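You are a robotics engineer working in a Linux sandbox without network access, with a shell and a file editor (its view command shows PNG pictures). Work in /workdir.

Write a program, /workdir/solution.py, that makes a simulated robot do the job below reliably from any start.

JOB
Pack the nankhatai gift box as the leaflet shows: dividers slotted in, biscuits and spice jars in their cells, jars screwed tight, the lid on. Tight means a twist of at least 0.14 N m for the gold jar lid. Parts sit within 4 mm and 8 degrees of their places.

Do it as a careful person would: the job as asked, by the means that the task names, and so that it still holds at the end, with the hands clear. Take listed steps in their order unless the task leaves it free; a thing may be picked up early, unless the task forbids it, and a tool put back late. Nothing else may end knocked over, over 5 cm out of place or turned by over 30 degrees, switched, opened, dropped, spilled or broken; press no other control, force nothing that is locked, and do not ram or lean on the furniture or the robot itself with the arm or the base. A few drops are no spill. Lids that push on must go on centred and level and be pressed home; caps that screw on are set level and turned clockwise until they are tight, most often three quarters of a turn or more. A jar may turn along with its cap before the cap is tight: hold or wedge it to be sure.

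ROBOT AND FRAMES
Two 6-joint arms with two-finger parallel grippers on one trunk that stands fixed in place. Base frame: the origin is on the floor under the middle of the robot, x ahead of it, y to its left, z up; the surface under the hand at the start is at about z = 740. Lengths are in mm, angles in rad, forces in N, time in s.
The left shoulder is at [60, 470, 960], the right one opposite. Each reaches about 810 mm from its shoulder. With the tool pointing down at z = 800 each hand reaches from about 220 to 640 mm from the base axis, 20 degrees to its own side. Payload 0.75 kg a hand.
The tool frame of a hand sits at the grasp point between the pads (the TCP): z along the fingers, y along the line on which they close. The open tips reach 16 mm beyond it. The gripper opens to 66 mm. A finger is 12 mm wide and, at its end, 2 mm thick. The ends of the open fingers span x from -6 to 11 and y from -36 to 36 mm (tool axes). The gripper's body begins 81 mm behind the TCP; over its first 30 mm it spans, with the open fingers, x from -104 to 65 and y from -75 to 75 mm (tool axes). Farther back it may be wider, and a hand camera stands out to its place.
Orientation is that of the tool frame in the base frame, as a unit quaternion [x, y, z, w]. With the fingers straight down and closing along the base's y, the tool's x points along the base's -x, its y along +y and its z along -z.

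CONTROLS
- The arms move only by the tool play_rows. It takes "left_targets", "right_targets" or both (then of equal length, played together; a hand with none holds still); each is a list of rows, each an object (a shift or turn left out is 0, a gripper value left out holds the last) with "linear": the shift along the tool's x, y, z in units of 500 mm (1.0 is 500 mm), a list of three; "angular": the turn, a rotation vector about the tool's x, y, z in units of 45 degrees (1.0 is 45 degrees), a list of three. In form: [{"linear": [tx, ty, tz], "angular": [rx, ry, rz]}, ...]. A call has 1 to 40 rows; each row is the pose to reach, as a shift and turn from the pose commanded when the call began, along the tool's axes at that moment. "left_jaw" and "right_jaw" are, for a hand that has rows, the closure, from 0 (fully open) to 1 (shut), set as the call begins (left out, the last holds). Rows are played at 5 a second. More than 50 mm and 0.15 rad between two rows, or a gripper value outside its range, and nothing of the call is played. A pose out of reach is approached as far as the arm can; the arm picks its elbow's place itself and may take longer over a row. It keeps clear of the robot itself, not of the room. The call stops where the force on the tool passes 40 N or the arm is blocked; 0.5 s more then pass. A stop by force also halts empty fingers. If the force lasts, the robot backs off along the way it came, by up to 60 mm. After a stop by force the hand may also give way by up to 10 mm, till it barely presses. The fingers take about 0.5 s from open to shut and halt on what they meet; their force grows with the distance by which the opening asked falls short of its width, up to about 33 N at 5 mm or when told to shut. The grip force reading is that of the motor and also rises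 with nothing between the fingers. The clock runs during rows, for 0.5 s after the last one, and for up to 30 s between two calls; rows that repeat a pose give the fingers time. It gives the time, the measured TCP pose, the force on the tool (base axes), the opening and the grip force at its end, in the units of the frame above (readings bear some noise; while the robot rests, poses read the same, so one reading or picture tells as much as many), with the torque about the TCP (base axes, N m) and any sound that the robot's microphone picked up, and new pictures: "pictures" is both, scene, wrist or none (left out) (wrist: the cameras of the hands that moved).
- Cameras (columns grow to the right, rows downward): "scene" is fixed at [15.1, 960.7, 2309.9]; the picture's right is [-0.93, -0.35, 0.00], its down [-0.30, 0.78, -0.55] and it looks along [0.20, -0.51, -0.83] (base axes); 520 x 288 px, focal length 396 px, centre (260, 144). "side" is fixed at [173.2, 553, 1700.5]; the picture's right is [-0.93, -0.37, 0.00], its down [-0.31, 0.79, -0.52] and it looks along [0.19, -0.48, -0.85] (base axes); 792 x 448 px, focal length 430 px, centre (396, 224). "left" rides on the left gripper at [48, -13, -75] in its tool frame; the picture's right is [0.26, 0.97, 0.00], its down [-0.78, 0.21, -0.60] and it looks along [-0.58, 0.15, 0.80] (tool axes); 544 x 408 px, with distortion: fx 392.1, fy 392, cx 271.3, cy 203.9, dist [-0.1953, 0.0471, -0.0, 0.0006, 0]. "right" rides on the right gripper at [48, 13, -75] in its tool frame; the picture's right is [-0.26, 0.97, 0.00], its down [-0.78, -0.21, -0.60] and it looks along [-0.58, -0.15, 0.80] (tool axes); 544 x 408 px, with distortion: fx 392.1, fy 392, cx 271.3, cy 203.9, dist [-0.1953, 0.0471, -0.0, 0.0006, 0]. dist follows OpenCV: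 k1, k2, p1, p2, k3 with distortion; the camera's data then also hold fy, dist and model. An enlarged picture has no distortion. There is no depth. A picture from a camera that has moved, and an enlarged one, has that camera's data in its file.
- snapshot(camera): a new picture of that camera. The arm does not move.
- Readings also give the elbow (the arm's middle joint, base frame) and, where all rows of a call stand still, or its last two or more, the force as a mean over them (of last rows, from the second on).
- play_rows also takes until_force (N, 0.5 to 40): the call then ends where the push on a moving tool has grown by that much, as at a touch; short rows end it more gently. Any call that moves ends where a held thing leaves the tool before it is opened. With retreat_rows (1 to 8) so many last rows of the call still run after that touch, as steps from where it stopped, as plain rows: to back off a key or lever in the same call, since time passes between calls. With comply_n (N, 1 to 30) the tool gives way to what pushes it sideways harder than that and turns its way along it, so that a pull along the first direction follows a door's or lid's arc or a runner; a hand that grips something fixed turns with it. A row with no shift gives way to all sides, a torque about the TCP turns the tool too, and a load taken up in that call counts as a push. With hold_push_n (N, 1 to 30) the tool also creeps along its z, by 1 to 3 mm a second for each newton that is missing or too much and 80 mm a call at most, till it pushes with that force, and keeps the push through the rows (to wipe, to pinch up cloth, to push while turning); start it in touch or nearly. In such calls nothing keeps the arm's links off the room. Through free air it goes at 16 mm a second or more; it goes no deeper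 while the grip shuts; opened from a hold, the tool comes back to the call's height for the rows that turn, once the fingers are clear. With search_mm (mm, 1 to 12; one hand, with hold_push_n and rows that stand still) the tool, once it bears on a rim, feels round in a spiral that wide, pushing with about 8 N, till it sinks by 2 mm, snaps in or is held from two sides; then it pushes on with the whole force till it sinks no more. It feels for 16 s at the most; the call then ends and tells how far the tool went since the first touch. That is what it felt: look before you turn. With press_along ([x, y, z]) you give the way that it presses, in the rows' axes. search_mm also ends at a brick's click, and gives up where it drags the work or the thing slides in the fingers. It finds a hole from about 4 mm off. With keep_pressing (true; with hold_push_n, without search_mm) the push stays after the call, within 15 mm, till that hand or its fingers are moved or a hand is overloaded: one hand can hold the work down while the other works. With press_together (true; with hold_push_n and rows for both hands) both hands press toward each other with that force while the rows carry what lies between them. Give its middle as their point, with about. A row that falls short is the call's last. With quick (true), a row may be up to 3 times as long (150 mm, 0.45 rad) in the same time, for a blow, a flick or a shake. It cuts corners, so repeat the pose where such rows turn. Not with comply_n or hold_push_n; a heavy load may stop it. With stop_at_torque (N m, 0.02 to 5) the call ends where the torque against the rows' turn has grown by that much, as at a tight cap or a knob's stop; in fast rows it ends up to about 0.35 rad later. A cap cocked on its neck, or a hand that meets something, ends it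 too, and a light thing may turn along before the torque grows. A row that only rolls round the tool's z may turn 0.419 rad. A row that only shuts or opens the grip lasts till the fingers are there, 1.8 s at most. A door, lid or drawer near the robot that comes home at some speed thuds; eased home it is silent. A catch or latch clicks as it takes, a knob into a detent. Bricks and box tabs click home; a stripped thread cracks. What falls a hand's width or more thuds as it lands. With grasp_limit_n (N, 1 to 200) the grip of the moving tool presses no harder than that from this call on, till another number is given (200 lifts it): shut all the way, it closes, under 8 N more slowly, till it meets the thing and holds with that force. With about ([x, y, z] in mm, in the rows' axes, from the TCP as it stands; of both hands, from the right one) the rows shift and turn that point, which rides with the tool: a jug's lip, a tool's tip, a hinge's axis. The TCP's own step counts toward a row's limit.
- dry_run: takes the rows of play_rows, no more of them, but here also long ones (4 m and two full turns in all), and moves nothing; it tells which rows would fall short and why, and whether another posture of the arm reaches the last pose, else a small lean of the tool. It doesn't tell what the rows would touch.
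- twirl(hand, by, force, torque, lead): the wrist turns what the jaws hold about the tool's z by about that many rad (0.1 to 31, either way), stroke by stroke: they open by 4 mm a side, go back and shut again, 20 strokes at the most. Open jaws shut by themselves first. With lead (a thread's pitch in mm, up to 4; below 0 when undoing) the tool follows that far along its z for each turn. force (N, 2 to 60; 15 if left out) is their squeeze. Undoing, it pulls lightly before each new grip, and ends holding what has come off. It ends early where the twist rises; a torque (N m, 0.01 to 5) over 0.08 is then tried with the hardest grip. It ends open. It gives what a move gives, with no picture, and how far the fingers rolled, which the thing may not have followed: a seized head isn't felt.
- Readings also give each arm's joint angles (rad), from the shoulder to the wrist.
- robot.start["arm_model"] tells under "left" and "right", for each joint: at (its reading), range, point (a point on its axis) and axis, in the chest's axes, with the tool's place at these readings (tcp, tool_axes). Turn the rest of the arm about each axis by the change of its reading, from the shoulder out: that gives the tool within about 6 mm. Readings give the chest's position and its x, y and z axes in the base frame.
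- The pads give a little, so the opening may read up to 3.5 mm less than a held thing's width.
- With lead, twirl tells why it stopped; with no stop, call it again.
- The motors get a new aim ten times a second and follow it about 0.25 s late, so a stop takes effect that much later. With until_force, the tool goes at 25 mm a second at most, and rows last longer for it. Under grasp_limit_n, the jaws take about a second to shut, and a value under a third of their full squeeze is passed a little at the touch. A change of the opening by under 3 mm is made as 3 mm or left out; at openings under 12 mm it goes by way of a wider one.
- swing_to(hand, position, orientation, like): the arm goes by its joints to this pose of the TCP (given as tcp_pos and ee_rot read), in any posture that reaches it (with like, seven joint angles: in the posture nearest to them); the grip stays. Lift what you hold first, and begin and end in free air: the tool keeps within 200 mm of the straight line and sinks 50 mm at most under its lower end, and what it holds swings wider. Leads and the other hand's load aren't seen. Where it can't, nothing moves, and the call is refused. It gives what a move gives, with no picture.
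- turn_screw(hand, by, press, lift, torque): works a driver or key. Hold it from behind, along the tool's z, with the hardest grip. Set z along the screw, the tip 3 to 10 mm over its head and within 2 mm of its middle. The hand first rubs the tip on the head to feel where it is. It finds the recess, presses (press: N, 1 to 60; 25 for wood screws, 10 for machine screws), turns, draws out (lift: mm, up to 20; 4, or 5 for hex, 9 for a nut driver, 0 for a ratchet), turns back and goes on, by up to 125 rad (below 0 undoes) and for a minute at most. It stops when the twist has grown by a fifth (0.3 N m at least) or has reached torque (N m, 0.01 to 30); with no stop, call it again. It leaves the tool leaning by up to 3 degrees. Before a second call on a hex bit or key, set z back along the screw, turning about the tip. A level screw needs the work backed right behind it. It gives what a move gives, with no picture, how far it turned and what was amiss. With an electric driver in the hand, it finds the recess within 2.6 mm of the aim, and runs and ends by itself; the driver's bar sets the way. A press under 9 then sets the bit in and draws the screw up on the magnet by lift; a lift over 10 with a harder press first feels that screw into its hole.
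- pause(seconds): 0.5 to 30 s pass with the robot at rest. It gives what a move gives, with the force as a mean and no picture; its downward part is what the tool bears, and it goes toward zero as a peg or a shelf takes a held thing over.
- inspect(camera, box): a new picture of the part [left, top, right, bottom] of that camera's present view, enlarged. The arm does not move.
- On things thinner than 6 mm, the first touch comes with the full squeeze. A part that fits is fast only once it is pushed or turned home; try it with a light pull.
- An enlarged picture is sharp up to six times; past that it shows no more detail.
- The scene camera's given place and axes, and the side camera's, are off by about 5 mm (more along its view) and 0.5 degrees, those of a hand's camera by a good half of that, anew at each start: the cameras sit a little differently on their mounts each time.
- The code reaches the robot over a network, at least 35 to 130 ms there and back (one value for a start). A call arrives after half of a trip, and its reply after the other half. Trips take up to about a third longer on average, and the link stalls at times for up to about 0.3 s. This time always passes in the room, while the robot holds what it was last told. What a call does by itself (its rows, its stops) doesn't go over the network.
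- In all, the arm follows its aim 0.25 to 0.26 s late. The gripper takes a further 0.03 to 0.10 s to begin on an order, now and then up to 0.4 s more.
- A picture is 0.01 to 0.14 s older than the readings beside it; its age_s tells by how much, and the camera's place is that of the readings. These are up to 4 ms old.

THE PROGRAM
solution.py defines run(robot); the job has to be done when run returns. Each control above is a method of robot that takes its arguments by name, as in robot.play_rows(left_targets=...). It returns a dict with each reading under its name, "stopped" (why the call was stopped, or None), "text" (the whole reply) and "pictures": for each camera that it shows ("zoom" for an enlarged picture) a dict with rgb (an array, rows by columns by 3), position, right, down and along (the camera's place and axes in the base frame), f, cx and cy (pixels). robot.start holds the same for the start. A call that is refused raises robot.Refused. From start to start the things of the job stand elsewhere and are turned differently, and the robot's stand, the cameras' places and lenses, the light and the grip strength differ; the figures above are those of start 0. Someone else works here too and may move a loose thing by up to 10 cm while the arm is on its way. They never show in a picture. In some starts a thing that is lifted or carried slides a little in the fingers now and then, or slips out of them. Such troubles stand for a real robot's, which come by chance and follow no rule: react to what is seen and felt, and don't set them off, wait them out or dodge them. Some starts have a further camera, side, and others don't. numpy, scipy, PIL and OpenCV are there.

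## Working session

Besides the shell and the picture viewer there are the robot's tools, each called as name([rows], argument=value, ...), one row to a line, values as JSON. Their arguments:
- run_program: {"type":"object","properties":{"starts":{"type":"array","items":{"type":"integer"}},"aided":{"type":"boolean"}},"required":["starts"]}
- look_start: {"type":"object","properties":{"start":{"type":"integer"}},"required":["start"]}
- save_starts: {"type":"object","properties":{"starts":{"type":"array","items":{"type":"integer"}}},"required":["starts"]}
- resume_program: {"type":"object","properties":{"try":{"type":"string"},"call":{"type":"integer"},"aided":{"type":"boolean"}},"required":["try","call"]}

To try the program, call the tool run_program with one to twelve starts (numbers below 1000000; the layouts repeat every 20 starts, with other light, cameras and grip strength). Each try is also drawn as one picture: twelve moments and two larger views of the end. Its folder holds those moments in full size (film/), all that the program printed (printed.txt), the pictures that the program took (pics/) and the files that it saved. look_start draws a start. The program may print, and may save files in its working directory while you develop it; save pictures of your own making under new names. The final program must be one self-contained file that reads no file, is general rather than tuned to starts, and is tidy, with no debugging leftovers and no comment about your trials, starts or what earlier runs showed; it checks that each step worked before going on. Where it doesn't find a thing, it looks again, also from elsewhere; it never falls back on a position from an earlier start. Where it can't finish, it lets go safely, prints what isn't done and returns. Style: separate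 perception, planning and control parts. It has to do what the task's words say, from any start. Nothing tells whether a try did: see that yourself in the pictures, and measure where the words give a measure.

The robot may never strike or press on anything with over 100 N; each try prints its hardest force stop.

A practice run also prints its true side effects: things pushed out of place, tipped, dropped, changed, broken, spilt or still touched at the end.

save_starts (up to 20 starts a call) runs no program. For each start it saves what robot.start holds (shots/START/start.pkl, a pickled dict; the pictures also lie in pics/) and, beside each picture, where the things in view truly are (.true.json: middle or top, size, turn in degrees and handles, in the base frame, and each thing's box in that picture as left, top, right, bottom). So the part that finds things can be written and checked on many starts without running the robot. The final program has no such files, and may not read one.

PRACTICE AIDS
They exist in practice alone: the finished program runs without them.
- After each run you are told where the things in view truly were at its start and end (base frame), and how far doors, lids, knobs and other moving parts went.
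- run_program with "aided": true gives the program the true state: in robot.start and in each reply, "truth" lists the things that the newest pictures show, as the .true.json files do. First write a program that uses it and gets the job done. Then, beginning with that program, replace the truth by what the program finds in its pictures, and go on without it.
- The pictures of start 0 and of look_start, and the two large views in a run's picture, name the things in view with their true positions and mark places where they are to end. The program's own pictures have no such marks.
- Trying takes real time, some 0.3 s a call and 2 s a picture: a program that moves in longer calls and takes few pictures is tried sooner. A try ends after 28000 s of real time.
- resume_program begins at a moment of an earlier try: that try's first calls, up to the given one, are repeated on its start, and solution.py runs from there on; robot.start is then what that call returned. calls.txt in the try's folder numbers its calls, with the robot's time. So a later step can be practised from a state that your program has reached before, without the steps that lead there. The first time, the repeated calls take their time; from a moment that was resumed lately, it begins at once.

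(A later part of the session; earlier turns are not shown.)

```bash
cd /workdir; cat src/a_geom.py src/b_vision.py
```

```text
"""Packs the nankhatai gift box in the order of its leaflet.

The hands calibrate themselves on the box, find the parts with their cameras,
and look at every part before, while and after they carry it.
Lengths are in mm; a pose is a 4 x 4 matrix in the base frame.
"""
import itertools
from contextlib import suppress
from dataclasses import dataclass, replace

import cv2
import numpy as np
from scipy import ndimage, sparse
from scipy.optimize import least_squares
from scipy.spatial import ConvexHull
from scipy.spatial.transform import Rotation

# =============================================================================
# Geometry
# =============================================================================

DEG = np.pi / 180
EX, EY, EZ = np.eye(3)


def turn(rotvec):
    return Rotation.from_rotvec(rotvec).as_matrix()


def rotvec(matrix):
    return Rotation.from_matrix(matrix[:3, :3]).as_rotvec()


def about(axis):
    """The function that gives the rotations about this axis for one angle or many."""
    cross = np.cross(np.eye(3), axis)
    square = cross @ cross

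    def rotation(angle):
        angle = np.asarray(angle, float)[..., None, None]
        return np.eye(3) + np.sin(angle) * cross + (1 - np.cos(angle)) * square
    return rotation


rot_x, rot_y, rot_z = map(about, np.eye(3))


def pose(position=(0, 0, 0), rotation=np.eye(3)):
    out = np.zeros(np.broadcast_shapes(np.shape(position)[:-1], rotation.shape[:-2]) + (4, 4))
    out[..., :3, :3], out[..., :3, 3], out[..., 3, 3] = rotation, position, 1
    return out


def flat_pose(x, y, z, yaw=0.0):
    return pose(np.stack(np.broadcast_arrays(x, y, z), -1), rot_z(yaw))


def inverse(a):
    return pose(-a[:3, :3].T @ a[:3, 3], a[:3, :3].T)


def apply(a, points):
    return np.asarray(points, float) @ a[:3, :3].T + a[:3, 3]


def apply_each(poses, points):
    return points @ np.swapaxes(poses[..., :3, :3], -1, -2) + poses[..., None, :3, 3]


def shifted(a, shift):
    return pose(a[..., :3, 3] + shift, a[..., :3, :3])


def nudged(a, step):
    """The pose shifted by step[:3] and turned about its own origin by step[3:] (base axes)."""
    return pose(a[:3, 3] + step[:3], turn(step[3:]) @ a[:3, :3])


def difference(a, b):
    """The step that nudges b to a."""
    return np.r_[a[:3, 3] - b[:3, 3], rotvec(a[:3, :3] @ b[:3, :3].T)]


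def is_slight(step, shift, angle):
    return norm(step[:3]) < shift and norm(step[3:]) < angle


def yaw_of(a):
    return np.arctan2(a[..., 1, 0] - a[..., 0, 1], a[..., 0, 0] + a[..., 1, 1])


def tilt_of(a):
    return np.arccos(np.minimum(1.0, abs(a[..., 2, 2])))


def facing_like(a, b):
    """The pose, or the same turned half round, whichever has its x axis nearer to that of b."""
    return a if a[:3, 0] @ b[:3, 0] >= 0 else a @ flat_pose(0, 0, 0, np.pi)


def wrapped(angle, period=2 * np.pi):
    return (angle + period / 2) % period - period / 2


def norm(v):
    return np.linalg.norm(v, axis=-1)


def unit(v):
    return v / np.maximum(norm(v), 1e-9)[..., None]


def grid(*axes):
    """Every combination of these values, one in each row."""
    return np.stack(np.meshgrid(*axes, indexing="ij"), -1).reshape(-1, len(axes)).astype(float)


def aligning(a, b):
    """The least rotation that takes the direction a to the direction b."""
    axis = np.cross(a, b)
    return turn(unit(axis) * np.arctan2(norm(axis), a @ b))


def orthonormal(matrix):
    u, _, v = np.linalg.svd(matrix)
    return u @ v


TOOL_DOWN = rot_y(np.pi)


class Kinematics:
    """Closed-form kinematics with the lengths of robot.start["arm_model"]; both arms' angles count the same way."""

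    def __init__(self, start, side):
        model = start["arm_model"][side]
        joints = np.any(model["axis"], 1)
        points = np.array(model["point"])[joints] + start["chest position"]
        sense = np.sign(model["axis"][0][2]) ** np.array([1, 0, 0, 1, 0, 1])
        self.limits = np.sort(np.array(model["range"])[joints] * sense[:, None], 1)
        self.shoulder = points[1]
        upper = points[2] - points[1]
        self.upper = norm(upper)
        self.crank = np.arctan2(norm(upper[:2]) * np.sign(upper[:2] @ (points[4] - points[1])[:2]),
                                upper[2]) - model["at"][1]
        self.fore = norm(points[4] - points[2])
        self.hand = norm(np.add(model["tcp"], start["chest position"]) - points[4])

    def forward(self, joints):
        q = np.moveaxis(joints, -1, 0)
        swing = rot_z(q[0])
        fore = swing @ rot_y(q[1] + q[2])
        tool = fore @ rot_z(q[3]) @ rot_y(q[4]) @ rot_z(q[5])
        upper = swing @ rot_y(q[1] + self.crank)
        return pose(self.shoulder + self.upper * upper[..., 2] + self.fore * fore[..., 2]
                    + self.hand * tool[..., 2], tool)

    def inverse(self, tool, least_bend=0.0):
        """Joint angles with the elbow up and the wrist bent down; past its reach the arm falls short."""
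        wrist = tool[..., :3, 3] - self.hand * tool[..., :3, 2] - self.shoulder
        heading = np.arctan2(wrist[..., 1], wrist[..., 0])
        bend = np.arccos(np.clip((norm(wrist) ** 2 - self.upper ** 2 - self.fore ** 2)
                                 / (2 * self.upper * self.fore), -1, np.cos(least_bend)))
        upper = (np.arctan2(norm(wrist[..., :2]), wrist[..., 2])
                 - np.arctan2(self.fore * np.sin(bend), self.upper + self.fore * np.cos(bend)))
        m = rot_y(-upper - bend) @ rot_z(-heading) @ tool[..., :3, :3]
        return np.stack([heading, upper - self.crank, bend + self.crank, np.arctan2(m[..., 1, 2], m[..., 0, 2]),
                         np.arccos(np.clip(m[..., 2, 2], -1, 1)), np.arctan2(m[..., 2, 1], -m[..., 2, 0])], -1)


# =============================================================================
# Perception: pictures and the fitting of outlines to them
# =============================================================================

def tones(rgb):
    """Redness, yellowness and brightness as logarithms: their steps don't depend on the light."""
    log = np.log(np.asarray(rgb, np.float32) + 4)
    return np.stack([log[..., 0] - log[..., 1], log[..., 1] - log[..., 2], log.mean(-1)], -1)


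def sample(image, pixels):
    grid = pixels.reshape(len(pixels), -1, 2).astype(np.float32)
    out = cv2.remap(image, grid, None, cv2.INTER_LINEAR, borderMode=cv2.BORDER_REPLICATE)
    return out.reshape(pixels.shape[:-1] + image.shape[2:])


class Picture:
    """A picture with the true pose of its camera and a mask of what the fingers hide."""

    def __init__(self, shot, camera, cast=np.zeros(3, np.float32)):
        self.camera = camera
        self.rgb = shot["rgb"].astype(np.float32)
        self.tones = tones(cv2.GaussianBlur(self.rgb, (0, 0), 0.7)) - cast
        self.size = np.array(self.rgb.shape[1::-1])
        self.focal = np.array([shot["f"], shot.get("fy", shot["f"])])
        self.centre = np.array([shot["cx"], shot["cy"]]) - 0.5
        self.dist = np.array(shot.get("dist", np.zeros(5)))
        self.hidden = np.zeros(self.rgb.shape[:2], np.uint8)

    def project(self, points):
        local = (np.asarray(points, float) - self.camera[:3, 3]) @ self.camera[:3, :3]
        flat = local[..., :2] / np.maximum(local[..., 2:], 1.0)
        x, y = flat[..., 0], flat[..., 1]
        k1, k2, p1, p2, k3 = self.dist
        r2 = np.minimum(x * x + y * y, 1.5)
        gain = 1 + r2 * (k1 + r2 * (k2 + r2 * k3))
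        bent = np.stack([x * gain + 2 * p1 * x * y + p2 * (r2 + 2 * x * x),
                         y * gain + 2 * p2 * x * y + p1 * (r2 + 2 * y * y)], -1)
        return bent * self.focal + self.centre

    def shows(self, pixels, margin=3):
        inside = np.all((pixels > margin) & (pixels < self.size - 1 - margin), -1)
        index = np.clip(pixels, 0, self.size - 1).astype(int)
        return inside & (self.hidden[index[..., 1], index[..., 0]] == 0)

    def hide(self, points, margin=3):
        """Masks the convex body with these corners."""
        hull = cv2.convexHull(np.clip(self.project(points), -4000, 4000).astype(np.int32))
        cv2.fillConvexPoly(self.hidden, hull, 1)
        cv2.polylines(self.hidden, [hull], True, 1, 2 * margin)


ANY = np.zeros(3)
ROUGHNESS = 0.45
RADIAL = np.array([rot_z(angle)[:, 0] for angle in np.arange(48) * np.pi / 24])


class Outline:
    """Points on a part's visible edges, in its own frame.

    Each has the edge's direction, the way across it and the step in tones that is
    expected that way (zero where any step will do).
    """

    def __init__(self, spacing=6.0):
        self.rows, self.spacing = [], np.clip(spacing, 2.0, 6.0)

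    def add(self, points, along, across, step):
        self.rows.append(np.stack(np.broadcast_arrays(points, along, across, step), 1).astype(float))

    def line(self, a, b, across, step, spacing=None, along=None):
        count = max(2, int(round(norm(b - a) / (spacing or self.spacing))))
        points = a + np.outer((np.arange(count) + 0.5) / count, b - a)
        self.add(points, unit(b - a if along is None else along), across, step)

    def ring(self, radius, height, step, keep=slice(None)):
        """A level circle; keep picks some of its points."""
        self.add(radius * RADIAL[keep] + height * EZ, np.cross(EZ, RADIAL[keep]), RADIAL[keep], step)

    def contour(self, eye, core, first, second, rounding):
        """What stands out against the background of a rounded edge between two square faces."""
        core, first, second = np.broadcast_arrays(core, first, second)
        along = np.cross(first, second)
        normal = unit(np.cross(along, core - eye))
        a, b = (normal * first).sum(1), (normal * second).sum(1)
        keep = a * b > 0
        normal = (normal * np.sign(a)[:, None])[keep]
        self.add(core[keep] + rounding * normal, along[keep], normal, ANY)

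    def include(self, outline, at, eye):
        """Adds the outline of another part that has this pose in this one's frame."""
        self.add(*outline(apply(inverse(at), eye)).arrays(at))

    def arrays(self, part_pose):
        rows = np.concatenate(self.rows)
        rotation = part_pose[:3, :3].T
        return apply(part_pose, rows[:, 0]), rows[:, 1] @ rotation, rows[:, 2] @ rotation, rows[:, 3]


@dataclass
class Block:
    """A cuboid, with rounded upright edges, that stands for a thing in checks of sight and clearance."""
    pose: np.ndarray
    half: np.ndarray
    rounding: float = 0.0

    def cuts(self, eye, points):
        """Which lines of sight from the eye to the points pass through the block."""
        local = inverse(self.pose)
        start = apply(local, eye)
        way = apply(local, points) - start
        way = np.where(abs(way) < 1e-6, 1e-6, way)
        a, b = (-self.half - start) / way, (self.half - start) / way
        enter, leave = np.minimum(a, b).max(1), np.maximum(a, b).min(1)
        return (enter < leave) & (leave > 0) & (enter < 1 - 1.0 / norm(way))

    def aside(self, points):
        """How far the points lie beside the block, whatever their height; below 0 within it."""
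        flat = abs((points - self.pose[:3, 3]) @ self.pose[:3, :2]) - self.half[:2] + self.rounding
        return norm(np.maximum(flat, 0)) + np.minimum(flat.max(-1), 0) - self.rounding

    def distance(self, points):
        side, above = self.aside(points), abs((points - self.pose[:3, 3]) @ self.pose[:3, 2]) - self.half[2]
        return np.hypot(np.maximum(side, 0), np.maximum(above, 0)) + np.minimum(np.maximum(side, above), 0)

    def faces(self, spacing):
        """Points all over its top and its bottom."""
        xs, ys = (np.linspace(-half, half, int(2 * half / spacing) + 2) for half in self.half[:2])
        return apply(self.pose, grid(xs, ys, (-self.half[2], self.half[2])))


def find_edges(picture, pixels, normals, steps, reach):
    """Distance along each normal to the best edge within reach pixels, and whether there is one."""
    offsets = np.arange(-reach - 3, reach + 3.01, 0.5)
    sideways = np.stack([normals[:, 1], -normals[:, 0]], 1)
    grid = (pixels[:, None, None] + offsets[None, :, None, None] * normals[:, None, None]
            + np.array([-1, 0, 1])[None, None, :, None] * sideways[:, None, None])
    profile = sample(picture.tones, grid).mean(2)
    change = profile[:, 6:] - profile[:, :-6]
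    size = (steps ** 2).sum(1)[:, None]
    strength = np.where(size > 0, (change * steps[:, None]).sum(2) / np.maximum(size, 1e-6),
                        norm(change * [3.5, 3.5, 2.5]))[:, 3:-3]
    near = offsets[6:-6]
    peak = strength >= ndimage.maximum_filter1d(strength, 5, axis=1)
    best = (np.minimum(strength, 1.2) * peak * (1 - 0.4 * (near / (reach + 1)) ** 2)).argmax(1)
    rows = np.arange(len(pixels))
    colours = sample(picture.rgb, grid).mean(2)[rows[:, None], best[:, None] + np.arange(1, 12)]
    span = colours[:, -1] - colours[:, 0]
    mix = ((colours - colours[:, :1]) * span[:, None]).sum(2) / ((span ** 2).sum(1)[:, None] + 1e-6)
    distance = near[best] + 2.75 - 0.5 * np.clip(mix, 0, 1).sum(1)
    found = (strength[rows, best] > 0.3) & picture.shows(pixels + distance[:, None] * normals, 2)
    return distance, found


@dataclass
class Fit:
    """A part's fitted pose, the information behind it and how much of its outline matched."""
    pose: np.ndarray
    information: np.ndarray
    matched: int
    seen: int
    weakest: float  # the share that matched among the edges across the level direction in which it is least

    @property
    def share(self):
        return self.matched / max(self.seen, 1)

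    @property
    def merit(self):
        return self.matched * self.share

    def good(self, share, count):
        return self.share >= share and self.matched >= count


def edge_equations(picture, outline, part_pose, reach, blocks):
    """Linear equations for the nudge that lays the outline on the picture's edges, and which have found an edge.

    Their unit, and that of reach, is a pixel or the outlines' own roughness, whichever is larger.
    """
    eye = picture.camera[:3, 3]
    points, along, across, steps = outline(apply(inverse(part_pose), eye)).arrays(part_pose)
    pixels = picture.project(points)
    seen = picture.shows(pixels)
    for block in blocks:
        seen &= ~block.cuts(eye, points)
    if not seen.any():
        return np.zeros((0, 6)), np.zeros(0), np.zeros(0, bool)
    points, along, across, steps, pixels = (a[seen] for a in (points, along, across, steps, pixels))
    slope = (picture.project(points[:, None] + 0.1 * np.eye(3)) - pixels[:, None]) * 10
    tangent = unit(np.einsum("ni,nij->nj", along, slope))
    normals = np.stack([-tangent[:, 1], tangent[:, 0]], 1)
    normals *= np.where(np.einsum("ni,nij,nj->n", across, slope, normals) < 0, -1, 1)[:, None]
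    grain = max(1.0, ROUGHNESS * picture.focal[0] / np.median(norm(points - eye)))
    distance, found = find_edges(picture, pixels, normals, steps, round(reach * grain))
    gain = np.einsum("nij,nj->ni", slope, normals) / grain
    return np.hstack([gain, np.cross(points - part_pose[:3, 3], gain)]), distance / grain, found


def fit_outline(pictures, outline, guess, spread, reaches=(10, 6, 3, 2), blocks=(), start=None, axes=np.eye(3)):
    """Fits a part's pose to pictures. spread (mm, rad, along these axes) says how far it may be from the guess."""
    frame = np.kron(np.eye(2), axes)
    prior = frame / np.square(spread) @ frame.T
    current = guess if start is None else start
    for reach in reaches:
        parts = [edge_equations(p, outline, current, reach, blocks) for p in pictures]
        gain, distance, found = map(np.concatenate, zip(*parts))
        off, step = difference(current, guess), np.zeros(6)
        for scale in np.geomspace(reach, max(0.5, reach / 6), 6):
            weight = found / (1 + ((distance - gain @ step) / scale) ** 2) / max(1.0, scale ** 2)
            information = (gain.T * weight) @ gain
            step = np.linalg.solve(information + prior, (gain.T * weight) @ distance - prior @ off)
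        current = nudged(current, step)
    matches, ways = found & (abs(distance - gain @ step) < 1.2), unit(gain[:, :2])
    shares = np.linalg.eigvals(np.linalg.solve(ways.T @ ways + 2 * np.eye(2), ways[matches].T @ ways[matches]))
    return Fit(current, information, int(matches.sum()), len(found), shares.real.min())
```

```bash
cd /workdir; cat src/c_parts.py src/d_find.py
```

```text
# =============================================================================
# Perception: the shapes of the parts (each part's origin is the middle of its foot)
# =============================================================================

TABLE = 740.0
BOX_FOOT = np.array([106.0, 98.5])      # half sizes; x is the box's long way
BOX_OUTER = np.array([100.5, 93.0])
BOX_INNER = np.array([92.5, 85.0])
BOX_FLOOR, BOX_RIM = 6.3, 27.0
GROOVE_AT = np.array([31.25, 28.75])
GROOVE_HALF = 1.65

GOLD, WOOD, WHITE, RED = np.array([[0.13, 0.69, 0], [0.24, 0.37, 0], [0, 0.09, 0], [1.3, -0.1, 0]])
DARKER = np.array([0, 0, -0.35])


def walls():
    """For each side of a rectangle: its axis, its outward normal and its direction."""
    return [(axis, sign * np.eye(3)[axis], np.eye(3)[1 - axis]) for axis in (0, 1) for sign in (1, -1)]


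def box_outline(eye):
    out = Outline(norm(eye) / 45)
    for axis, normal, along in walls():
        inner, outer, foot, groove = BOX_INNER[axis], BOX_OUTER[axis], BOX_FOOT[axis], GROOVE_AT[1 - axis]
        side = eye @ normal

        def edge(offset, height, a, b, across, step):
            base = offset * normal + height * EZ
            out.line(base + a * along, base + b * along, across, step)

        end = BOX_INNER[1 - axis] - 3
        for a, b in ((-end, -groove - 5), (5 - groove, groove - 5), (groove + 5, end)):
            edge(inner, BOX_FLOOR if side < inner else BOX_RIM, a, b, -normal, WHITE - GOLD)
            if side < inner - 25:
                edge(inner, BOX_RIM, a, b, -normal - EZ, DARKER)
        end = BOX_OUTER[1 - axis] - 2
        covered = (outer - side) * (BOX_RIM - BOX_FLOOR) / max(eye[2] - BOX_RIM, 1.0)
        if side > outer:
            edge(outer, BOX_FLOOR, -end, end, normal, RED - GOLD)
        elif covered < foot - outer - 2:
            edge(outer, BOX_RIM, -end, end, normal, RED - GOLD)
        elif covered > foot - outer + 1:
            edge(outer, BOX_RIM, -end, end, normal, WOOD - GOLD)
        if side > outer + 25:
            edge(outer, BOX_RIM, -end, end, normal - EZ, DARKER)
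        if side < inner - 25:
            for at, lip in itertools.product((-groove, groove), (-1, 1)):
                base = inner * normal + (at + lip * GROOVE_HALF) * along
                out.line(base + (BOX_FLOOR + 2) * EZ, base + (BOX_RIM - 4) * EZ, -lip * along, DARKER, 2.5)
    return out


DIVIDER_HALF, DIVIDER_TOP = 1.25, 21.0


def divider_outline(eye, length, notch_at, notches_up):
    """The long edges and, where the face is seen, the ends and the notches' lips (sought lengthwise)."""
    out = Outline(norm(eye) / 45)
    side, end = np.copysign(1, eye[1]) * EY, length / 2
    near, far, top = side * DIVIDER_HALF, -side * DIVIDER_HALF, DIVIDER_TOP * EZ
    for a, b in ((4 - end, -notch_at - 5), (5 - notch_at, notch_at - 5), (notch_at + 5, end - 4)):
        out.line(a * EX + far + top, b * EX + far + top, EZ - side, ANY)
        out.line(a * EX + near + top, b * EX + near + top, side - EZ, DARKER)
        out.line(a * EX + near, b * EX + near, side - EZ, ANY)
    for sign in (-1, 1) if abs(eye[1]) > 0.22 * eye[2] else ():
        base = sign * end * EX + (far if sign * eye[0] > end else near)
        out.line(base + 4 * EZ, base + 17 * EZ, sign * EX, ANY, 1.5, np.cross(EX, eye))
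        for lip in (-1, 1):
            base = (sign * notch_at + lip * GROOVE_HALF) * EX + near + (12 if notches_up else 4) * EZ
            out.line(base, base + 5 * EZ, -lip * EX, ANY, 1.5, np.cross(EX, eye))
    return out


def fallen_divider_outline(eye, length, notch_at, notches_up):
    """The border of the face that lies on top."""
    out = Outline(norm(eye) / 45)
    middle = np.copysign(DIVIDER_HALF, eye[1]) * EY + DIVIDER_TOP / 2 * EZ
    end, up = length / 2, EZ if notches_up else -EZ
    for a, b in ((4 - end, -notch_at - 5), (5 - notch_at, notch_at - 5), (notch_at + 5, end - 4)):
        for side in (EZ, -EZ):
            edge = middle + DIVIDER_TOP / 2 * side
            out.line(edge + a * EX, edge + b * EX, side, ANY)
    for way in (EX, -EX):
        out.line(middle + end * way - 7 * EZ, middle + end * way + 7 * EZ, way, ANY, 1.5)
        for lip in (-1, 1):
            base = middle + notch_at * way + lip * GROOVE_HALF * EX
            out.line(base + 1.5 * up, base + 7.5 * up, -lip * EX, ANY, 1.5)
    return out


JAR_HALF, JAR_SHOULDER, JAR_TOP, JAR_DISC = 23.0, 30.0, 44.0, 14.5
FILL_HALF, FILL_TOP, FILL_ROUNDING = 20.6, 28.0, 2.5


def filling_outline(eye, neck_radius, neck_heights):
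    """The spice that fills a jar's body, where the neck doesn't hide it and the glass doesn't bend the view."""
    out = Outline()
    half, high = FILL_HALF - FILL_ROUNDING, FILL_TOP - FILL_ROUNDING
    for normal in RADIAL[::12]:
        along = np.cross(EZ, normal)
        top = half * normal + np.outer(np.arange(-15, 16, 3), along) + high * EZ
        passing = [norm((top + FILL_ROUNDING * normal + (eye - top) * (z - high) / (eye[2] - high))[:, :2])
                   for z in neck_heights]
        out.contour(eye, top[np.min(passing, 0) > neck_radius + 1], normal, EZ, FILL_ROUNDING)
        if 0 < eye @ normal - half < 0.4 * (eye[2] - high):
            out.add(top + 3.7 * normal + FILL_ROUNDING * EZ, along, normal, ANY)
        if norm(eye[:2]) > 0.4 * eye[2]:
            corner = half * (normal + along) + np.outer(np.linspace(12, high - 1, 5), EZ)
            out.contour(eye, corner, normal, along, FILL_ROUNDING)
    return out


def jar_outline(eye):
    out = filling_outline(eye, JAR_DISC, [JAR_TOP - 2])
    out.ring(JAR_DISC, JAR_TOP, ANY)
    return out


def fallen_jar_outline(eye):
    """The contour of the filling, and the disc in the neck where it is seen."""
    out = Outline()
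    filling = Block(pose((FILL_TOP + 1) / 2 * EZ), np.array([FILL_HALF, FILL_HALF, (FILL_TOP - 1) / 2]))
    for first, second in itertools.combinations(np.vstack([np.eye(3), -np.eye(3)]), 2):
        along = np.cross(first, second)
        if along.any() and abs(unit(eye) @ along) < 0.8:
            core = (filling.half - FILL_ROUNDING) * (first + second + np.outer(np.linspace(-0.85, 0.85, 9), along))
            out.contour(eye, apply(filling.pose, core), first, second, FILL_ROUNDING)
    if abs(eye[2] - JAR_TOP) > 0.15 * norm(eye):
        hidden = filling.cuts(eye, JAR_DISC * RADIAL + JAR_TOP * EZ)
        out.ring(JAR_DISC, JAR_TOP, ANY, np.flatnonzero(~hidden)[::2])
    return out


CAP_RADIUS, CAP_BEVEL, CAP_TOP = 21.0, 11.1, 12.0
CAP_SET_ON, CAP_TIGHT = 37.7, 35.5      # the height of the cap's foot on its jar


def cap_outline(eye):
    out = Outline()
    near = RADIAL @ eye > CAP_RADIUS + 0.2 * eye[2]
    out.ring(CAP_RADIUS - 0.1, CAP_BEVEL, ANY, ~near)
    out.ring(CAP_RADIUS, CAP_BEVEL, DARKER, near)
    out.ring(CAP_RADIUS, 0.3, ANY, near)
    return out


def capped_jar_outline(eye, height):
    out = filling_outline(eye, CAP_RADIUS, [height, height + CAP_TOP])
    out.include(cap_outline, pose(height * EZ), eye)
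    return out


CASE_RADIUS, CASE_INSIDE, CASE_FOOT, CASE_RIM, BISCUIT_TOP = 24.5, 23.4, 21.2, 20.7, 33.0
DOME, DOME_MIDDLE = np.array([21.8, 21.8, 14.0]), 20.0 * EZ


def dome_contour(eye):
    """The dome's contour (points, along, across), and how far out the lines of sight to it pass the rim's height."""
    sight = (eye - DOME_MIDDLE) / DOME
    axis, near = unit(sight), 1 / norm(sight)
    first = unit(np.cross(axis, EX + 0.1 * EY))
    radial = RADIAL[:, :2] @ [first, np.cross(axis, first)]
    points = (near * axis + np.sqrt(1 - near ** 2) * radial) * DOME + DOME_MIDDLE
    at_rim = norm((points + (eye - points) * ((CASE_RIM - points[:, 2:]) / (eye[2] - points[:, 2:])))[:, :2])
    return np.array([points, unit(np.cross(axis, radial) * DOME), unit(radial / DOME)]), at_rim


def biscuit_outline(eye):
    """The biscuit's dome, the rim of its paper case beyond a dark gap, and the case's foot."""
    out = Outline()
    dome, at_rim = dome_contour(eye)
    out.add(*dome[:, at_rim < CASE_INSIDE - 0.5], DARKER)
    out.add(*dome[:, (at_rim > CASE_INSIDE + 1.5) & (dome[0, :, 2] > CASE_RIM)], ANY)
    rim = (CASE_INSIDE * RADIAL + CASE_RIM * EZ - DOME_MIDDLE) / DOME
    way = unit((eye - DOME_MIDDLE) / DOME - rim)
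    nearest = np.maximum(-(rim * way).sum(1), 0)[:, None]
    out.ring(CASE_INSIDE, CASE_RIM, -DARKER, norm(rim + nearest * way) > 1.04)
    out.ring(CASE_FOOT, 0, ANY, RADIAL @ eye > CASE_FOOT + 0.35 * eye[2])
    return out


def fallen_biscuit_outline(eye):
    """The contour of the paper case, out to the crests of its pleats, and of the dome where it sticks out."""
    out, foot, height = Outline(2.0), CASE_FOOT + 0.5, CASE_RIM - 1.5
    facing = RADIAL @ eye > foot + (CASE_RADIUS - foot) * eye[2] / height
    out.ring(foot, 0, ANY, facing | (eye[2] < 0))
    out.ring(CASE_RADIUS, height, ANY, facing | (eye[2] > 0.75 * norm(eye)))
    for radial in RADIAL[facing != np.roll(facing, 1)]:
        out.line(foot * radial, CASE_RADIUS * radial + height * EZ, radial, ANY)
    dome, at_rim = dome_contour(eye)
    out.add(*dome[:, (dome[0, :, 2] > height) & ((eye[2] > height) | (at_rim > CASE_RADIUS + 1))], ANY)
    return out


LID_HALF, LID_WINDOW = np.array([105.5, 98.0]), np.array([79.5, 72.0])
LID_WALL, LID_TOP = 3.8, 55.0
KNOB_RADIUS, KNOB_TOP = 12.0, 76.0
REDDER = np.array([0.9, -0.1, 0])


def lid_outline(eye):
    out = Outline(norm(eye) / 60)
    for axis, normal, along in walls():
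        def edge(offset, height, end, across, step):
            base = offset * normal + height * EZ
            out.line(base - end * along, base + end * along, across, step)

        outer, end = LID_HALF[axis], LID_HALF[1 - axis] - 4
        if eye @ normal > outer:
            edge(outer, 0, end, normal - EZ, -REDDER)
        else:
            edge(outer, LID_TOP, end, normal, -REDDER)
        if eye @ normal > outer + 25:
            edge(outer, LID_TOP, end, normal - EZ, DARKER)
        if eye @ normal > -LID_WINDOW[axis]:
            edge(LID_WINDOW[axis], LID_TOP, LID_WINDOW[1 - axis] - 4, normal, REDDER)
        foot = (outer - LID_WALL) * normal + np.outer(np.arange(-90, 91, 1.5 * out.spacing), along)
        at_window = foot + (eye - foot) * LID_TOP / eye[2]
        out.add(foot[np.all(abs(at_window[:, :2]) < LID_WINDOW - 2, 1)], along, normal, ANY)
    out.ring(KNOB_RADIUS - 2, KNOB_TOP, ANY, slice(0, None, 2))
    return out


FINGER = np.array([[16, -3, 9, 2], [-50, -29, 29, 28], [-70, -22, 22, 24]])   # z; back, front, thickness
PAD, PAD_HALF = np.array([2.0, 0, 10]), 6.0     # the middle of the fingers' ends, in the tool frame
FINGER_END = PAD + PAD_HALF * EZ


def finger_points(gap, sign, levels=FINGER[:, 0], across=2):
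    """Points on one finger, a wedge that widens from its tip, in the tool frame."""
    sections = [[np.interp(-z, -FINGER[:, 0], column) for column in FINGER.T] for z in levels]
    return np.vstack([grid(np.linspace(back, front, across), sign * (gap / 2 + np.array([0, thickness])), [z])
                      for z, back, front, thickness in sections])


@dataclass(eq=False)
class Shape:
    outline: callable
    solids: list    # (half sizes, foot, top, rounding) of the blocks that it fills
    middle: float   # the height at which its colour is seen
    turns: int      # how many ways round it looks the same
    proof: float    # the share of its outline that has to match before it counts as found
    standing: np.ndarray = None     # of a part that has fallen over: the standing part's frame in this one

    @property
    def is_fallen(self):
        return self.standing is not None

    @property
    def top(self):
        return self.solids[-1][2]

    @property
    def length(self):
        return 2 * self.solids[0][0][0]

    @property
    def is_strip(self):
        return self.length > 10 * self.solids[0][0][1]

    @property
    def alike(self):
        """The turns that leave it looking the same."""
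        return flat_pose(0, 0, 0, np.arange(self.turns) * 2 * np.pi / self.turns)

    def is_clear(self, fit):
        return fit.good(min(self.proof, 0.55), 15)

    def credit(self, fit):
        """The few and plain edges of a fallen part match much else too, so their share counts for less."""
        return fit.share - 0.25 * self.is_fallen

    def blocks(self, at):
        return [Block(at @ pose((0, 0, (foot + top) / 2)), np.r_[half, (top - foot) / 2], rounding)
                for half, foot, top, rounding in self.solids]

    def screens(self, at):
        """What of it may hide an edge from a camera; a divider is too thin and the lid has a window."""
        return [] if self.turns == 2 else self.blocks(at)


def disc(radius, foot, top):
    return (radius, radius), foot, top, radius


def divider_shape(length, notch_at, notches_up):
    return Shape(lambda eye: divider_outline(eye, length, notch_at, notches_up),
                 [((length / 2, DIVIDER_HALF), 0, DIVIDER_TOP, 0)], 14, 2, 0.62)


def capped_jar_shape(height):
    return Shape(lambda eye: capped_jar_outline(eye, height),
                 [JAR.solids[0], disc(CAP_RADIUS, height, height + CAP_TOP)], 35, 4, 0.5)


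LONG, SHORT = divider_shape(192, GROOVE_AT[0], True), divider_shape(177, GROOVE_AT[1], False)
DIVIDERS = LONG, SHORT
JAR = Shape(jar_outline, [((JAR_HALF, JAR_HALF), 0, JAR_SHOULDER, 3), disc(18, JAR_SHOULDER, JAR_TOP)], 35, 4, 0.5)
CLOSED_JAR, TIGHT_JAR = capped_jar_shape(CAP_SET_ON), capped_jar_shape(CAP_TIGHT)
CAP = Shape(cap_outline, [disc(CAP_RADIUS, 0, CAP_TOP)], CAP_TOP, 24, 0.6)
BISCUIT = Shape(biscuit_outline, [disc(CASE_RADIUS, 0, 24), disc(17, 24, BISCUIT_TOP)], 24, 24, 0.4)
LID = Shape(lid_outline, [(LID_HALF, 0, LID_TOP, 0), disc(KNOB_RADIUS, LID_TOP, KNOB_TOP)], LID_TOP, 2, 0.55)


def fallen_shape(outline, standing, half, top):
    """A part that has fallen over counts as another shape, with its origin under its middle."""
    def seen_lying(eye):
        out = Outline()
        out.include(outline, standing, eye)
        return out
    return Shape(seen_lying, [(half, 0, top, 0)], top / 2, 1, 0.62, standing)


def flat_divider(length, notch_at, notches_up):
    return fallen_shape(lambda eye: fallen_divider_outline(eye, length, notch_at, notches_up),
                        pose((0, -DIVIDER_TOP / 2, DIVIDER_HALF), rot_x(-np.pi / 2)),
                        (length / 2, DIVIDER_TOP / 2), 2 * DIVIDER_HALF)


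def tipped(outline, waist, tilt):
    """A jar or a biscuit, tipped by so many degrees about the point at this height on its axis."""
    standing = pose(JAR_HALF * EZ, rot_y(tilt * DEG)) @ pose(-waist * EZ)
    return fallen_shape(outline, standing, (JAR_HALF, JAR_HALF), 2 * JAR_HALF)


FALLEN = {LONG: [flat_divider(LONG.length, GROOVE_AT[0], True)],
          SHORT: [flat_divider(SHORT.length, GROOVE_AT[1], False)],
          JAR: [tipped(fallen_jar_outline, 17, tilt) for tilt in (90, 170)],
          BISCUIT: [tipped(fallen_biscuit_outline, 13, tilt) for tilt in (80, 125, 168)]}


def box_blocks(box):
    thickness = BOX_OUTER - BOX_INNER
    blocks = [Block(box @ pose(BOX_FLOOR / 2 * EZ), np.r_[BOX_FOOT, BOX_FLOOR / 2])]
    for axis, normal, along in walls():
        half = abs(normal) * thickness[axis] / 2 + along * BOX_OUTER[1 - axis] + BOX_RIM / 2 * EZ
        blocks.append(Block(box @ pose(normal * (BOX_OUTER[axis] - thickness[axis] / 2) + BOX_RIM / 2 * EZ), half))
    return blocks


@dataclass(eq=False)
class Colour:
    tones: list     # one or more looks
    spread: tuple

    def likeness(self, values):
        return np.exp(-0.5 * np.min([(((values - look) / self.spread) ** 2).sum(-1) for look in self.tones], 0))


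@dataclass(eq=False)
class Kind:
    name: str
    shape: Shape
    colour: Colour


LONG_DIVIDER = Kind("long divider", LONG, Colour([(0.13, 0.65, -0.7)], (0.15, 0.3, 0.8)))
SHORT_DIVIDER = Kind("short divider", SHORT, Colour([(0, 0.05, -0.5)], (0.12, 0.13, 0.8)))
SAFFRON = Kind("saffron jar", JAR, Colour([(0.6, 0.42, -0.62)], (0.16, 0.16, 0.5)))
PISTACHIO = Kind("pistachio jar", JAR, Colour([(-0.18, 0.56, -0.58)], (0.1, 0.2, 0.5)))
CLOVE = Kind("clove jar", JAR, Colour([(0.05, 0.04, -1.02)], (0.06, 0.09, 0.4)))
JAR_CAP = Kind("jar lid", CAP, Colour([(0.14, 0.74, -0.38), (0.06, 0.58, -0.1), (0, 0.38, 0.08)], (0.06, 0.12, 0.3)))
COCOA = Kind("cocoa biscuit", BISCUIT, Colour([(0.28, 0.22, -1.1)], (0.07, 0.1, 0.4)))
ROSE = Kind("rose biscuit", BISCUIT, Colour([(0.31, 0.02, -0.4), (0.16, 0.1, -0.1)], (0.07, 0.08, 0.35)))
CARDAMOM = Kind("cardamom biscuit", BISCUIT, Colour([(0.13, 0.47, -0.4), (0.03, 0.5, -0.15)], (0.045, 0.08, 0.3)))
BOX_LID = Kind("box lid", LID, Colour([(1.1, -0.1, -1.2)], (0.5, 0.3, 0.8)))

MAT = 8.0
TABLE_TOP = Colour([(0.15, 0.31, -0.25)], (0.06, 0.07, 0.4))
MATS = Colour([(-0.31, -0.26, -0.65)], (0.13, 0.14, 0.5)), Colour([(-0.06, -0.02, -0.88)], (0.045, 0.06, 0.3))
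PAPER = Colour([(0, 0.05, -0.1)], (0.06, 0.08, 0.3))
EMPTY_CELL = Colour([(0, 0.1, -0.3)], (0.06, 0.08, 0.3))


# =============================================================================
# Perception: finding things on the table
# =============================================================================

WORK_AREA = np.array([[180.0, -680.0], [820.0, 680.0]])
UPRIGHT = [8, 8, 1.5, 0.003, 0.003, 0.15]
LEANING = [8, 8, 5, 0.2, 0.2, 0.2]
ANY_WAY = [12, 12, 10, 0.3, 0.3, 0.3]


class TopView:
    """An area seen from straight above at one height, put together from pictures."""

    def __init__(self, pictures, height, area=WORK_AREA, step=2.0):
        self.step = step
        xs, ys = (np.arange(low, high, step) for low, high in area.T)
        self.points = np.stack(np.broadcast_arrays(xs[:, None], ys[None], height), -1)
        total, weights = np.zeros(self.points.shape, np.float32), np.zeros(self.points.shape[:2], np.float32)
        for picture in pictures:
            pixels = picture.project(self.points)
            steepness = unit(picture.camera[:3, 3] - self.points)[..., 2]
            weight = (picture.shows(pixels) & (steepness > 0.45)) * steepness ** 5
            total += sample(picture.tones, pixels) * weight[..., None]
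            weights += weight
        self.tones, self.seen = total / np.maximum(weights, 1e-6)[..., None], (weights > 0).astype(np.float32)

    def stencil(self, radius):
        """Offsets (x, y) of the cells of a square stencil."""
        line = np.arange(-(radius // self.step), radius // self.step + 1) * self.step
        return np.stack(np.broadcast_arrays(line[:, None], line[None]), -1)

    def mean(self, values, mask, least=0.4):
        """The mean of the values under the mask, at each place; nan where too little is seen."""
        mask = mask.astype(np.float32) / mask.sum()
        total, seen = (cv2.filter2D(v, -1, mask, borderType=cv2.BORDER_CONSTANT)
                       for v in (values.astype(np.float32) * self.seen, self.seen))
        return np.where(seen > least, total / np.maximum(seen, least), np.nan)

    def peaks(self, scores, yaws, least, apart):
        """Poses at the local maxima of the scores (one map for each yaw), the best first."""
        scores = np.nan_to_num(scores, nan=-9)
        score = scores.max(0)
        top = ndimage.maximum_filter(score, int(2 * apart / self.step) + 1)
        cells = sorted(map(tuple, np.argwhere((score >= top) & (score > least))), key=lambda cell: -score[cell])
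        return [flat_pose(*self.points[cell], yaws[scores[:, cell[0], cell[1]].argmax()]) for cell in cells]

    def patches(self, mask, least):
        """The points of each patch of the mask with at least this area, the largest first."""
        labels, count = ndimage.label(ndimage.binary_opening(mask & (self.seen > 0), iterations=2))
        sizes = np.bincount(labels.ravel())[1:] * self.step ** 2
        return [self.points[labels == index + 1] for index in np.argsort(-sizes) if sizes[index] > least]


def area_around(point, radius):
    return point[:2] + np.array([[-radius], [radius]])


def disc_spots(view, colour):
    """Where a disc of this colour stands out."""
    like, away = colour.likeness(view.tones), norm(view.stencil(40))
    around = np.nan_to_num(view.mean(like, (away > 29) & (away < 39), 0.1))
    return view.peaks([view.mean(like, away < 18) - around], [0.0], 0.25, 30)


def bar_spots(view, colour, length):
    """Where a thin bar of this colour stands out."""
    like, offsets, yaws, scores = colour.likeness(view.tones), view.stencil(110), np.arange(0, 180, 3) * DEG, []
    for yaw in yaws:
        along, across = np.moveaxis(abs(offsets @ rot_z(yaw)[:2, :2]), -1, 0)
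        bar = (along < length / 2) & (across < 3)
        around = (along < length / 2 + 12) & (across < 22) & ((across > 14) | (along > length / 2))
        scores.append(view.mean(like, bar) - view.mean(like, around))
    return view.peaks(scores, yaws, 0.15, 12)


def frame_spots(view, values, outer, inner):
    """Where a rectangular frame stands out in these values."""
    offsets, yaws, scores = view.stencil(norm(outer + 30)), np.arange(0, 180, 6) * DEG, []
    for yaw in yaws:
        local = abs(offsets @ rot_z(yaw)[:2, :2])
        beyond, within = (local - outer).max(-1), (local - inner).max(-1)
        frame, inside, outside = (view.mean(values, mask) for mask in (
            (beyond < 0) & (within > 0), within < -18, (beyond > 15) & (beyond < 30)))
        scores.append(frame - np.maximum(inside, outside))
    return view.peaks(scores, yaws, 0.05, 40)[:3]


def best_fit(pictures, outline, guesses, spread, reaches, blocks=()):
    fits = [fit_outline(pictures, outline, guess, spread, reaches, blocks) for guess in guesses]
    merits = [fit.merit / (1 + ((fit.pose - guess)[2, 3] / 25) ** 2) for fit, guess in zip(fits, guesses)]
    return fits[int(np.argmax(merits))] if fits else None


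def search_box(picture, spread, like):
    """The box, wherever the picture shows it, facing about like this pose; or None."""
    view = TopView([picture], TABLE + BOX_RIM, step=2.5)
    guesses = [spot @ flat_pose(0, 0, -BOX_RIM, quarter) for quarter in (0, np.pi / 2)
               for spot in frame_spots(view, view.tones[..., 1], BOX_OUTER, BOX_INNER)]
    guesses = [facing_like(guess, like) for guess in guesses]
    fit = best_fit([picture], box_outline, guesses, spread, (16, 12, 8, 5, 3, 2))
    return fit if fit and fit.good(0.4, 60) else None


def fit_box(picture, spread, guess):
    """The empty box near a rough guess, or None. A wall may catch on a wrong edge, so starts from around are tried."""
    fit = fit_outline([picture], box_outline, guess, spread, (30, 20, 12, 6, 3, 2))
    if not fit.good(0.6, 80):
        fit = search_box(picture, spread, guess)
    steps = np.kron([[1], [-1]], np.diag([7, 7, 12, 0.04, 0.04, 0.04]))
    for _ in range(2):
        if fit and fit.share < 0.9:
            others = [fit_outline([picture], box_outline, fit.pose @ nudged(np.eye(4), step), spread, (14, 8, 5, 3, 2))
                      for step in steps]
            fit = max([fit] + others, key=lambda candidate: candidate.merit)
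    return fit if fit and fit.good(0.6, 80) else None


def floor_colours(picture, box):
    """The colours of the empty box's white floor."""
    pixels = picture.project(apply(box, grid(range(-60, 61, 10), range(-55, 56, 10), [BOX_FLOOR])))
    return sample(picture.rgb, pixels[None])[0][picture.shows(pixels)]


def cast_of(whites):
    """A camera's colour cast and brightness, from those of these colours of a white thing that aren't overexposed."""
    peaks = whites.max(1)
    return np.median(tones(whites[peaks <= max(245, np.percentile(peaks, 1))]), 0) - WHITE


def spots_of(shape, colour, pictures, area):
    """Rough poses of the middles of things that may have this shape and colour."""
    view = TopView(pictures, TABLE + 0.75 * MAT + shape.middle, area)
    if shape is LID:
        return frame_spots(view, colour.likeness(view.tones), LID_HALF, LID_WINDOW)
    return bar_spots(view, colour, shape.length) if shape.is_strip else disc_spots(view, colour)


def clearest(pictures, point, count):
    """The pictures that show the surroundings of this point best."""
    around = point + 22 * RADIAL[::4]
    worth = [picture.shows(picture.project(around)).mean() ** 3 * unit(picture.camera[:3, 3] - point)[2]
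             for picture in pictures]
    return [pictures[index] for index in np.argsort(worth)[::-1][:count] if worth[index] > 0.05]


def fit_fallen(pictures, shape, guess, blocks):
    """The pose of a part that lies about here, any way round. A divider may slope down from something."""
    reaches, along, yaw = (14, 9, 5, 3, 2), 0, np.arange(0, 360, 30)
    if shape.is_strip:
        slopes = np.arange(-2, 3) * 0.2
        guesses = guess @ pose(np.outer(abs(slopes) * shape.length / 2, EZ), rot_y(slopes))
        guess = max((fit_outline(pictures, shape.outline, at, ANY_WAY, reaches, blocks) for at in guesses),
                    key=lambda fit: fit.merit).pose
        along, yaw = grid(range(-40, 41, 8), (0, 180)).T
    return best_fit(pictures, shape.outline, guess @ flat_pose(along, 0, 0, yaw * DEG), ANY_WAY, reaches, blocks)


def fit_resting(pictures, shape, spot, supports, blocks):
    """The pose of a thing whose middle is near this spot. It stands at one of these heights unless it plainly leans."""
    foot, reaches = pose(-shape.middle * EZ), (10, 6, 3, 2)
    if shape.is_fallen:
        return fit_fallen(pictures, shape, spot @ foot, blocks)
    if shape in DIVIDERS:
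        guess = spot @ foot
        for way in (0.7 * EY, EX):
            guesses = [guess @ pose(shift * way) for shift in (0, -3, 3, -6, 6, -9, 9, -13, 13, -17, 17)]
            fit = best_fit(pictures, shape.outline, guesses, UPRIGHT, reaches[1:], blocks)
            guess = fit.pose
        return fit
    spots = [spot @ flat_pose(0, 0, 0, yaw * DEG) for yaw in {4: (0, 30, 60), 2: (0, 90)}.get(shape.turns, (0,))]
    leans = [0 * EX] + ([] if shape is LID else list(0.28 * RADIAL[::8]))
    guesses = [nudged(at, np.r_[0, 0, 0, lean]) @ foot for at in spots for lean in leans]
    leaning = best_fit(pictures, shape.outline, guesses, LEANING, reaches, blocks)
    guesses = [flat_pose(*at[:2, 3], height, yaw_of(at))
               for at in spots + [leaning.pose @ inverse(foot)] for height in supports]
    upright = best_fit(pictures, shape.outline, guesses, UPRIGHT, reaches, blocks)
    is_astride = len(supports) > 1 and tilt_of(leaning.pose) > MAT / (2 * CASE_RADIUS)
    return leaning if leaning.merit > (1.05 if is_astride else 1.3) * upright.merit else upright


def squared_up(picture, jar):
    """A capped jar's pose, turned so that the edges in its glass and its filling run along its sides."""
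    line, eye = np.arange(-23.5, 23.6, 0.5), picture.camera[:3, 3]
    square = grid(line, line, [JAR_SHOULDER - 1]).reshape(len(line), -1, 3)
    near_sides = (abs(line[1:-1, None]) > 15) & (abs(line) < 21)

    def straightness(at):
        points = apply(at, square)
        pixels, total = picture.project(points), 0.0
        seen, values = picture.shows(pixels), sample(picture.tones, pixels)
        for height in jar[2, 3] + CAP_TIGHT + np.array([0, CAP_TOP]):
            passing = points + (eye - points) * (height - points[..., 2:]) / (eye[2] - points[..., 2:])
            seen &= norm(passing[..., :2] - jar[:2, 3]) > CAP_RADIUS + 1.5
        for rows, mask in ((values, seen), (values.swapaxes(0, 1), seen.T)):
            steps, counts = rows[2:] - rows[:-2], mask[2:] & mask[:-2] & near_sides
            steps *= (counts / (norm(steps) + 0.05))[..., None]
            total += (norm(steps.sum(1)) ** 2 / (counts.sum(1) + 10)).sum()
        return total

    return max(jar @ flat_pose(0, 0, 0, np.array(sorted(range(-24, 25), key=abs)) * DEG), key=straightness)


def block_around(points, height):
    """The smallest block on the table that holds these points."""
    centre, size, angle = cv2.minAreaRect(points[:, :2].astype(np.float32))
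    return Block(flat_pose(*centre, TABLE + height / 2, angle * DEG), np.r_[np.add(size, 3), height] / 2)


def find_surroundings(pictures, box):
    """The table's edges (as half planes), and blocks for the mats and the leaflet."""
    view = TopView(pictures, TABLE + 3)
    wood = np.vstack(view.patches(TABLE_TOP.likeness(view.tones) > 0.3, 6000) + [box_blocks(box)[0].faces(300)])
    edges = ConvexHull(wood[:, :2]).equations
    beyond, free = beyond_table(edges, view.points), box_blocks(box)[0].aside(view.points) > 5
    blocks = []
    for colour, height, overhang in ((MATS[0], MAT, 30), (MATS[1], MAT, 0), (PAPER, 300, -10)):
        patches = view.patches(free & (beyond < overhang) & (colour.likeness(view.tones) > 0.3), 1500)
        if patches:
            near = [patch for patch in patches if norm(patch.mean(0) - patches[0].mean(0)) < 250]
            blocks.append(block_around(np.vstack(near), height))
            free &= blocks[-1].aside(view.points) > 15
    return edges, blocks


def beyond_table(edges, points):
    return (points[..., :2] @ edges[:, :2].T + edges[:, 2]).max(-1)
```

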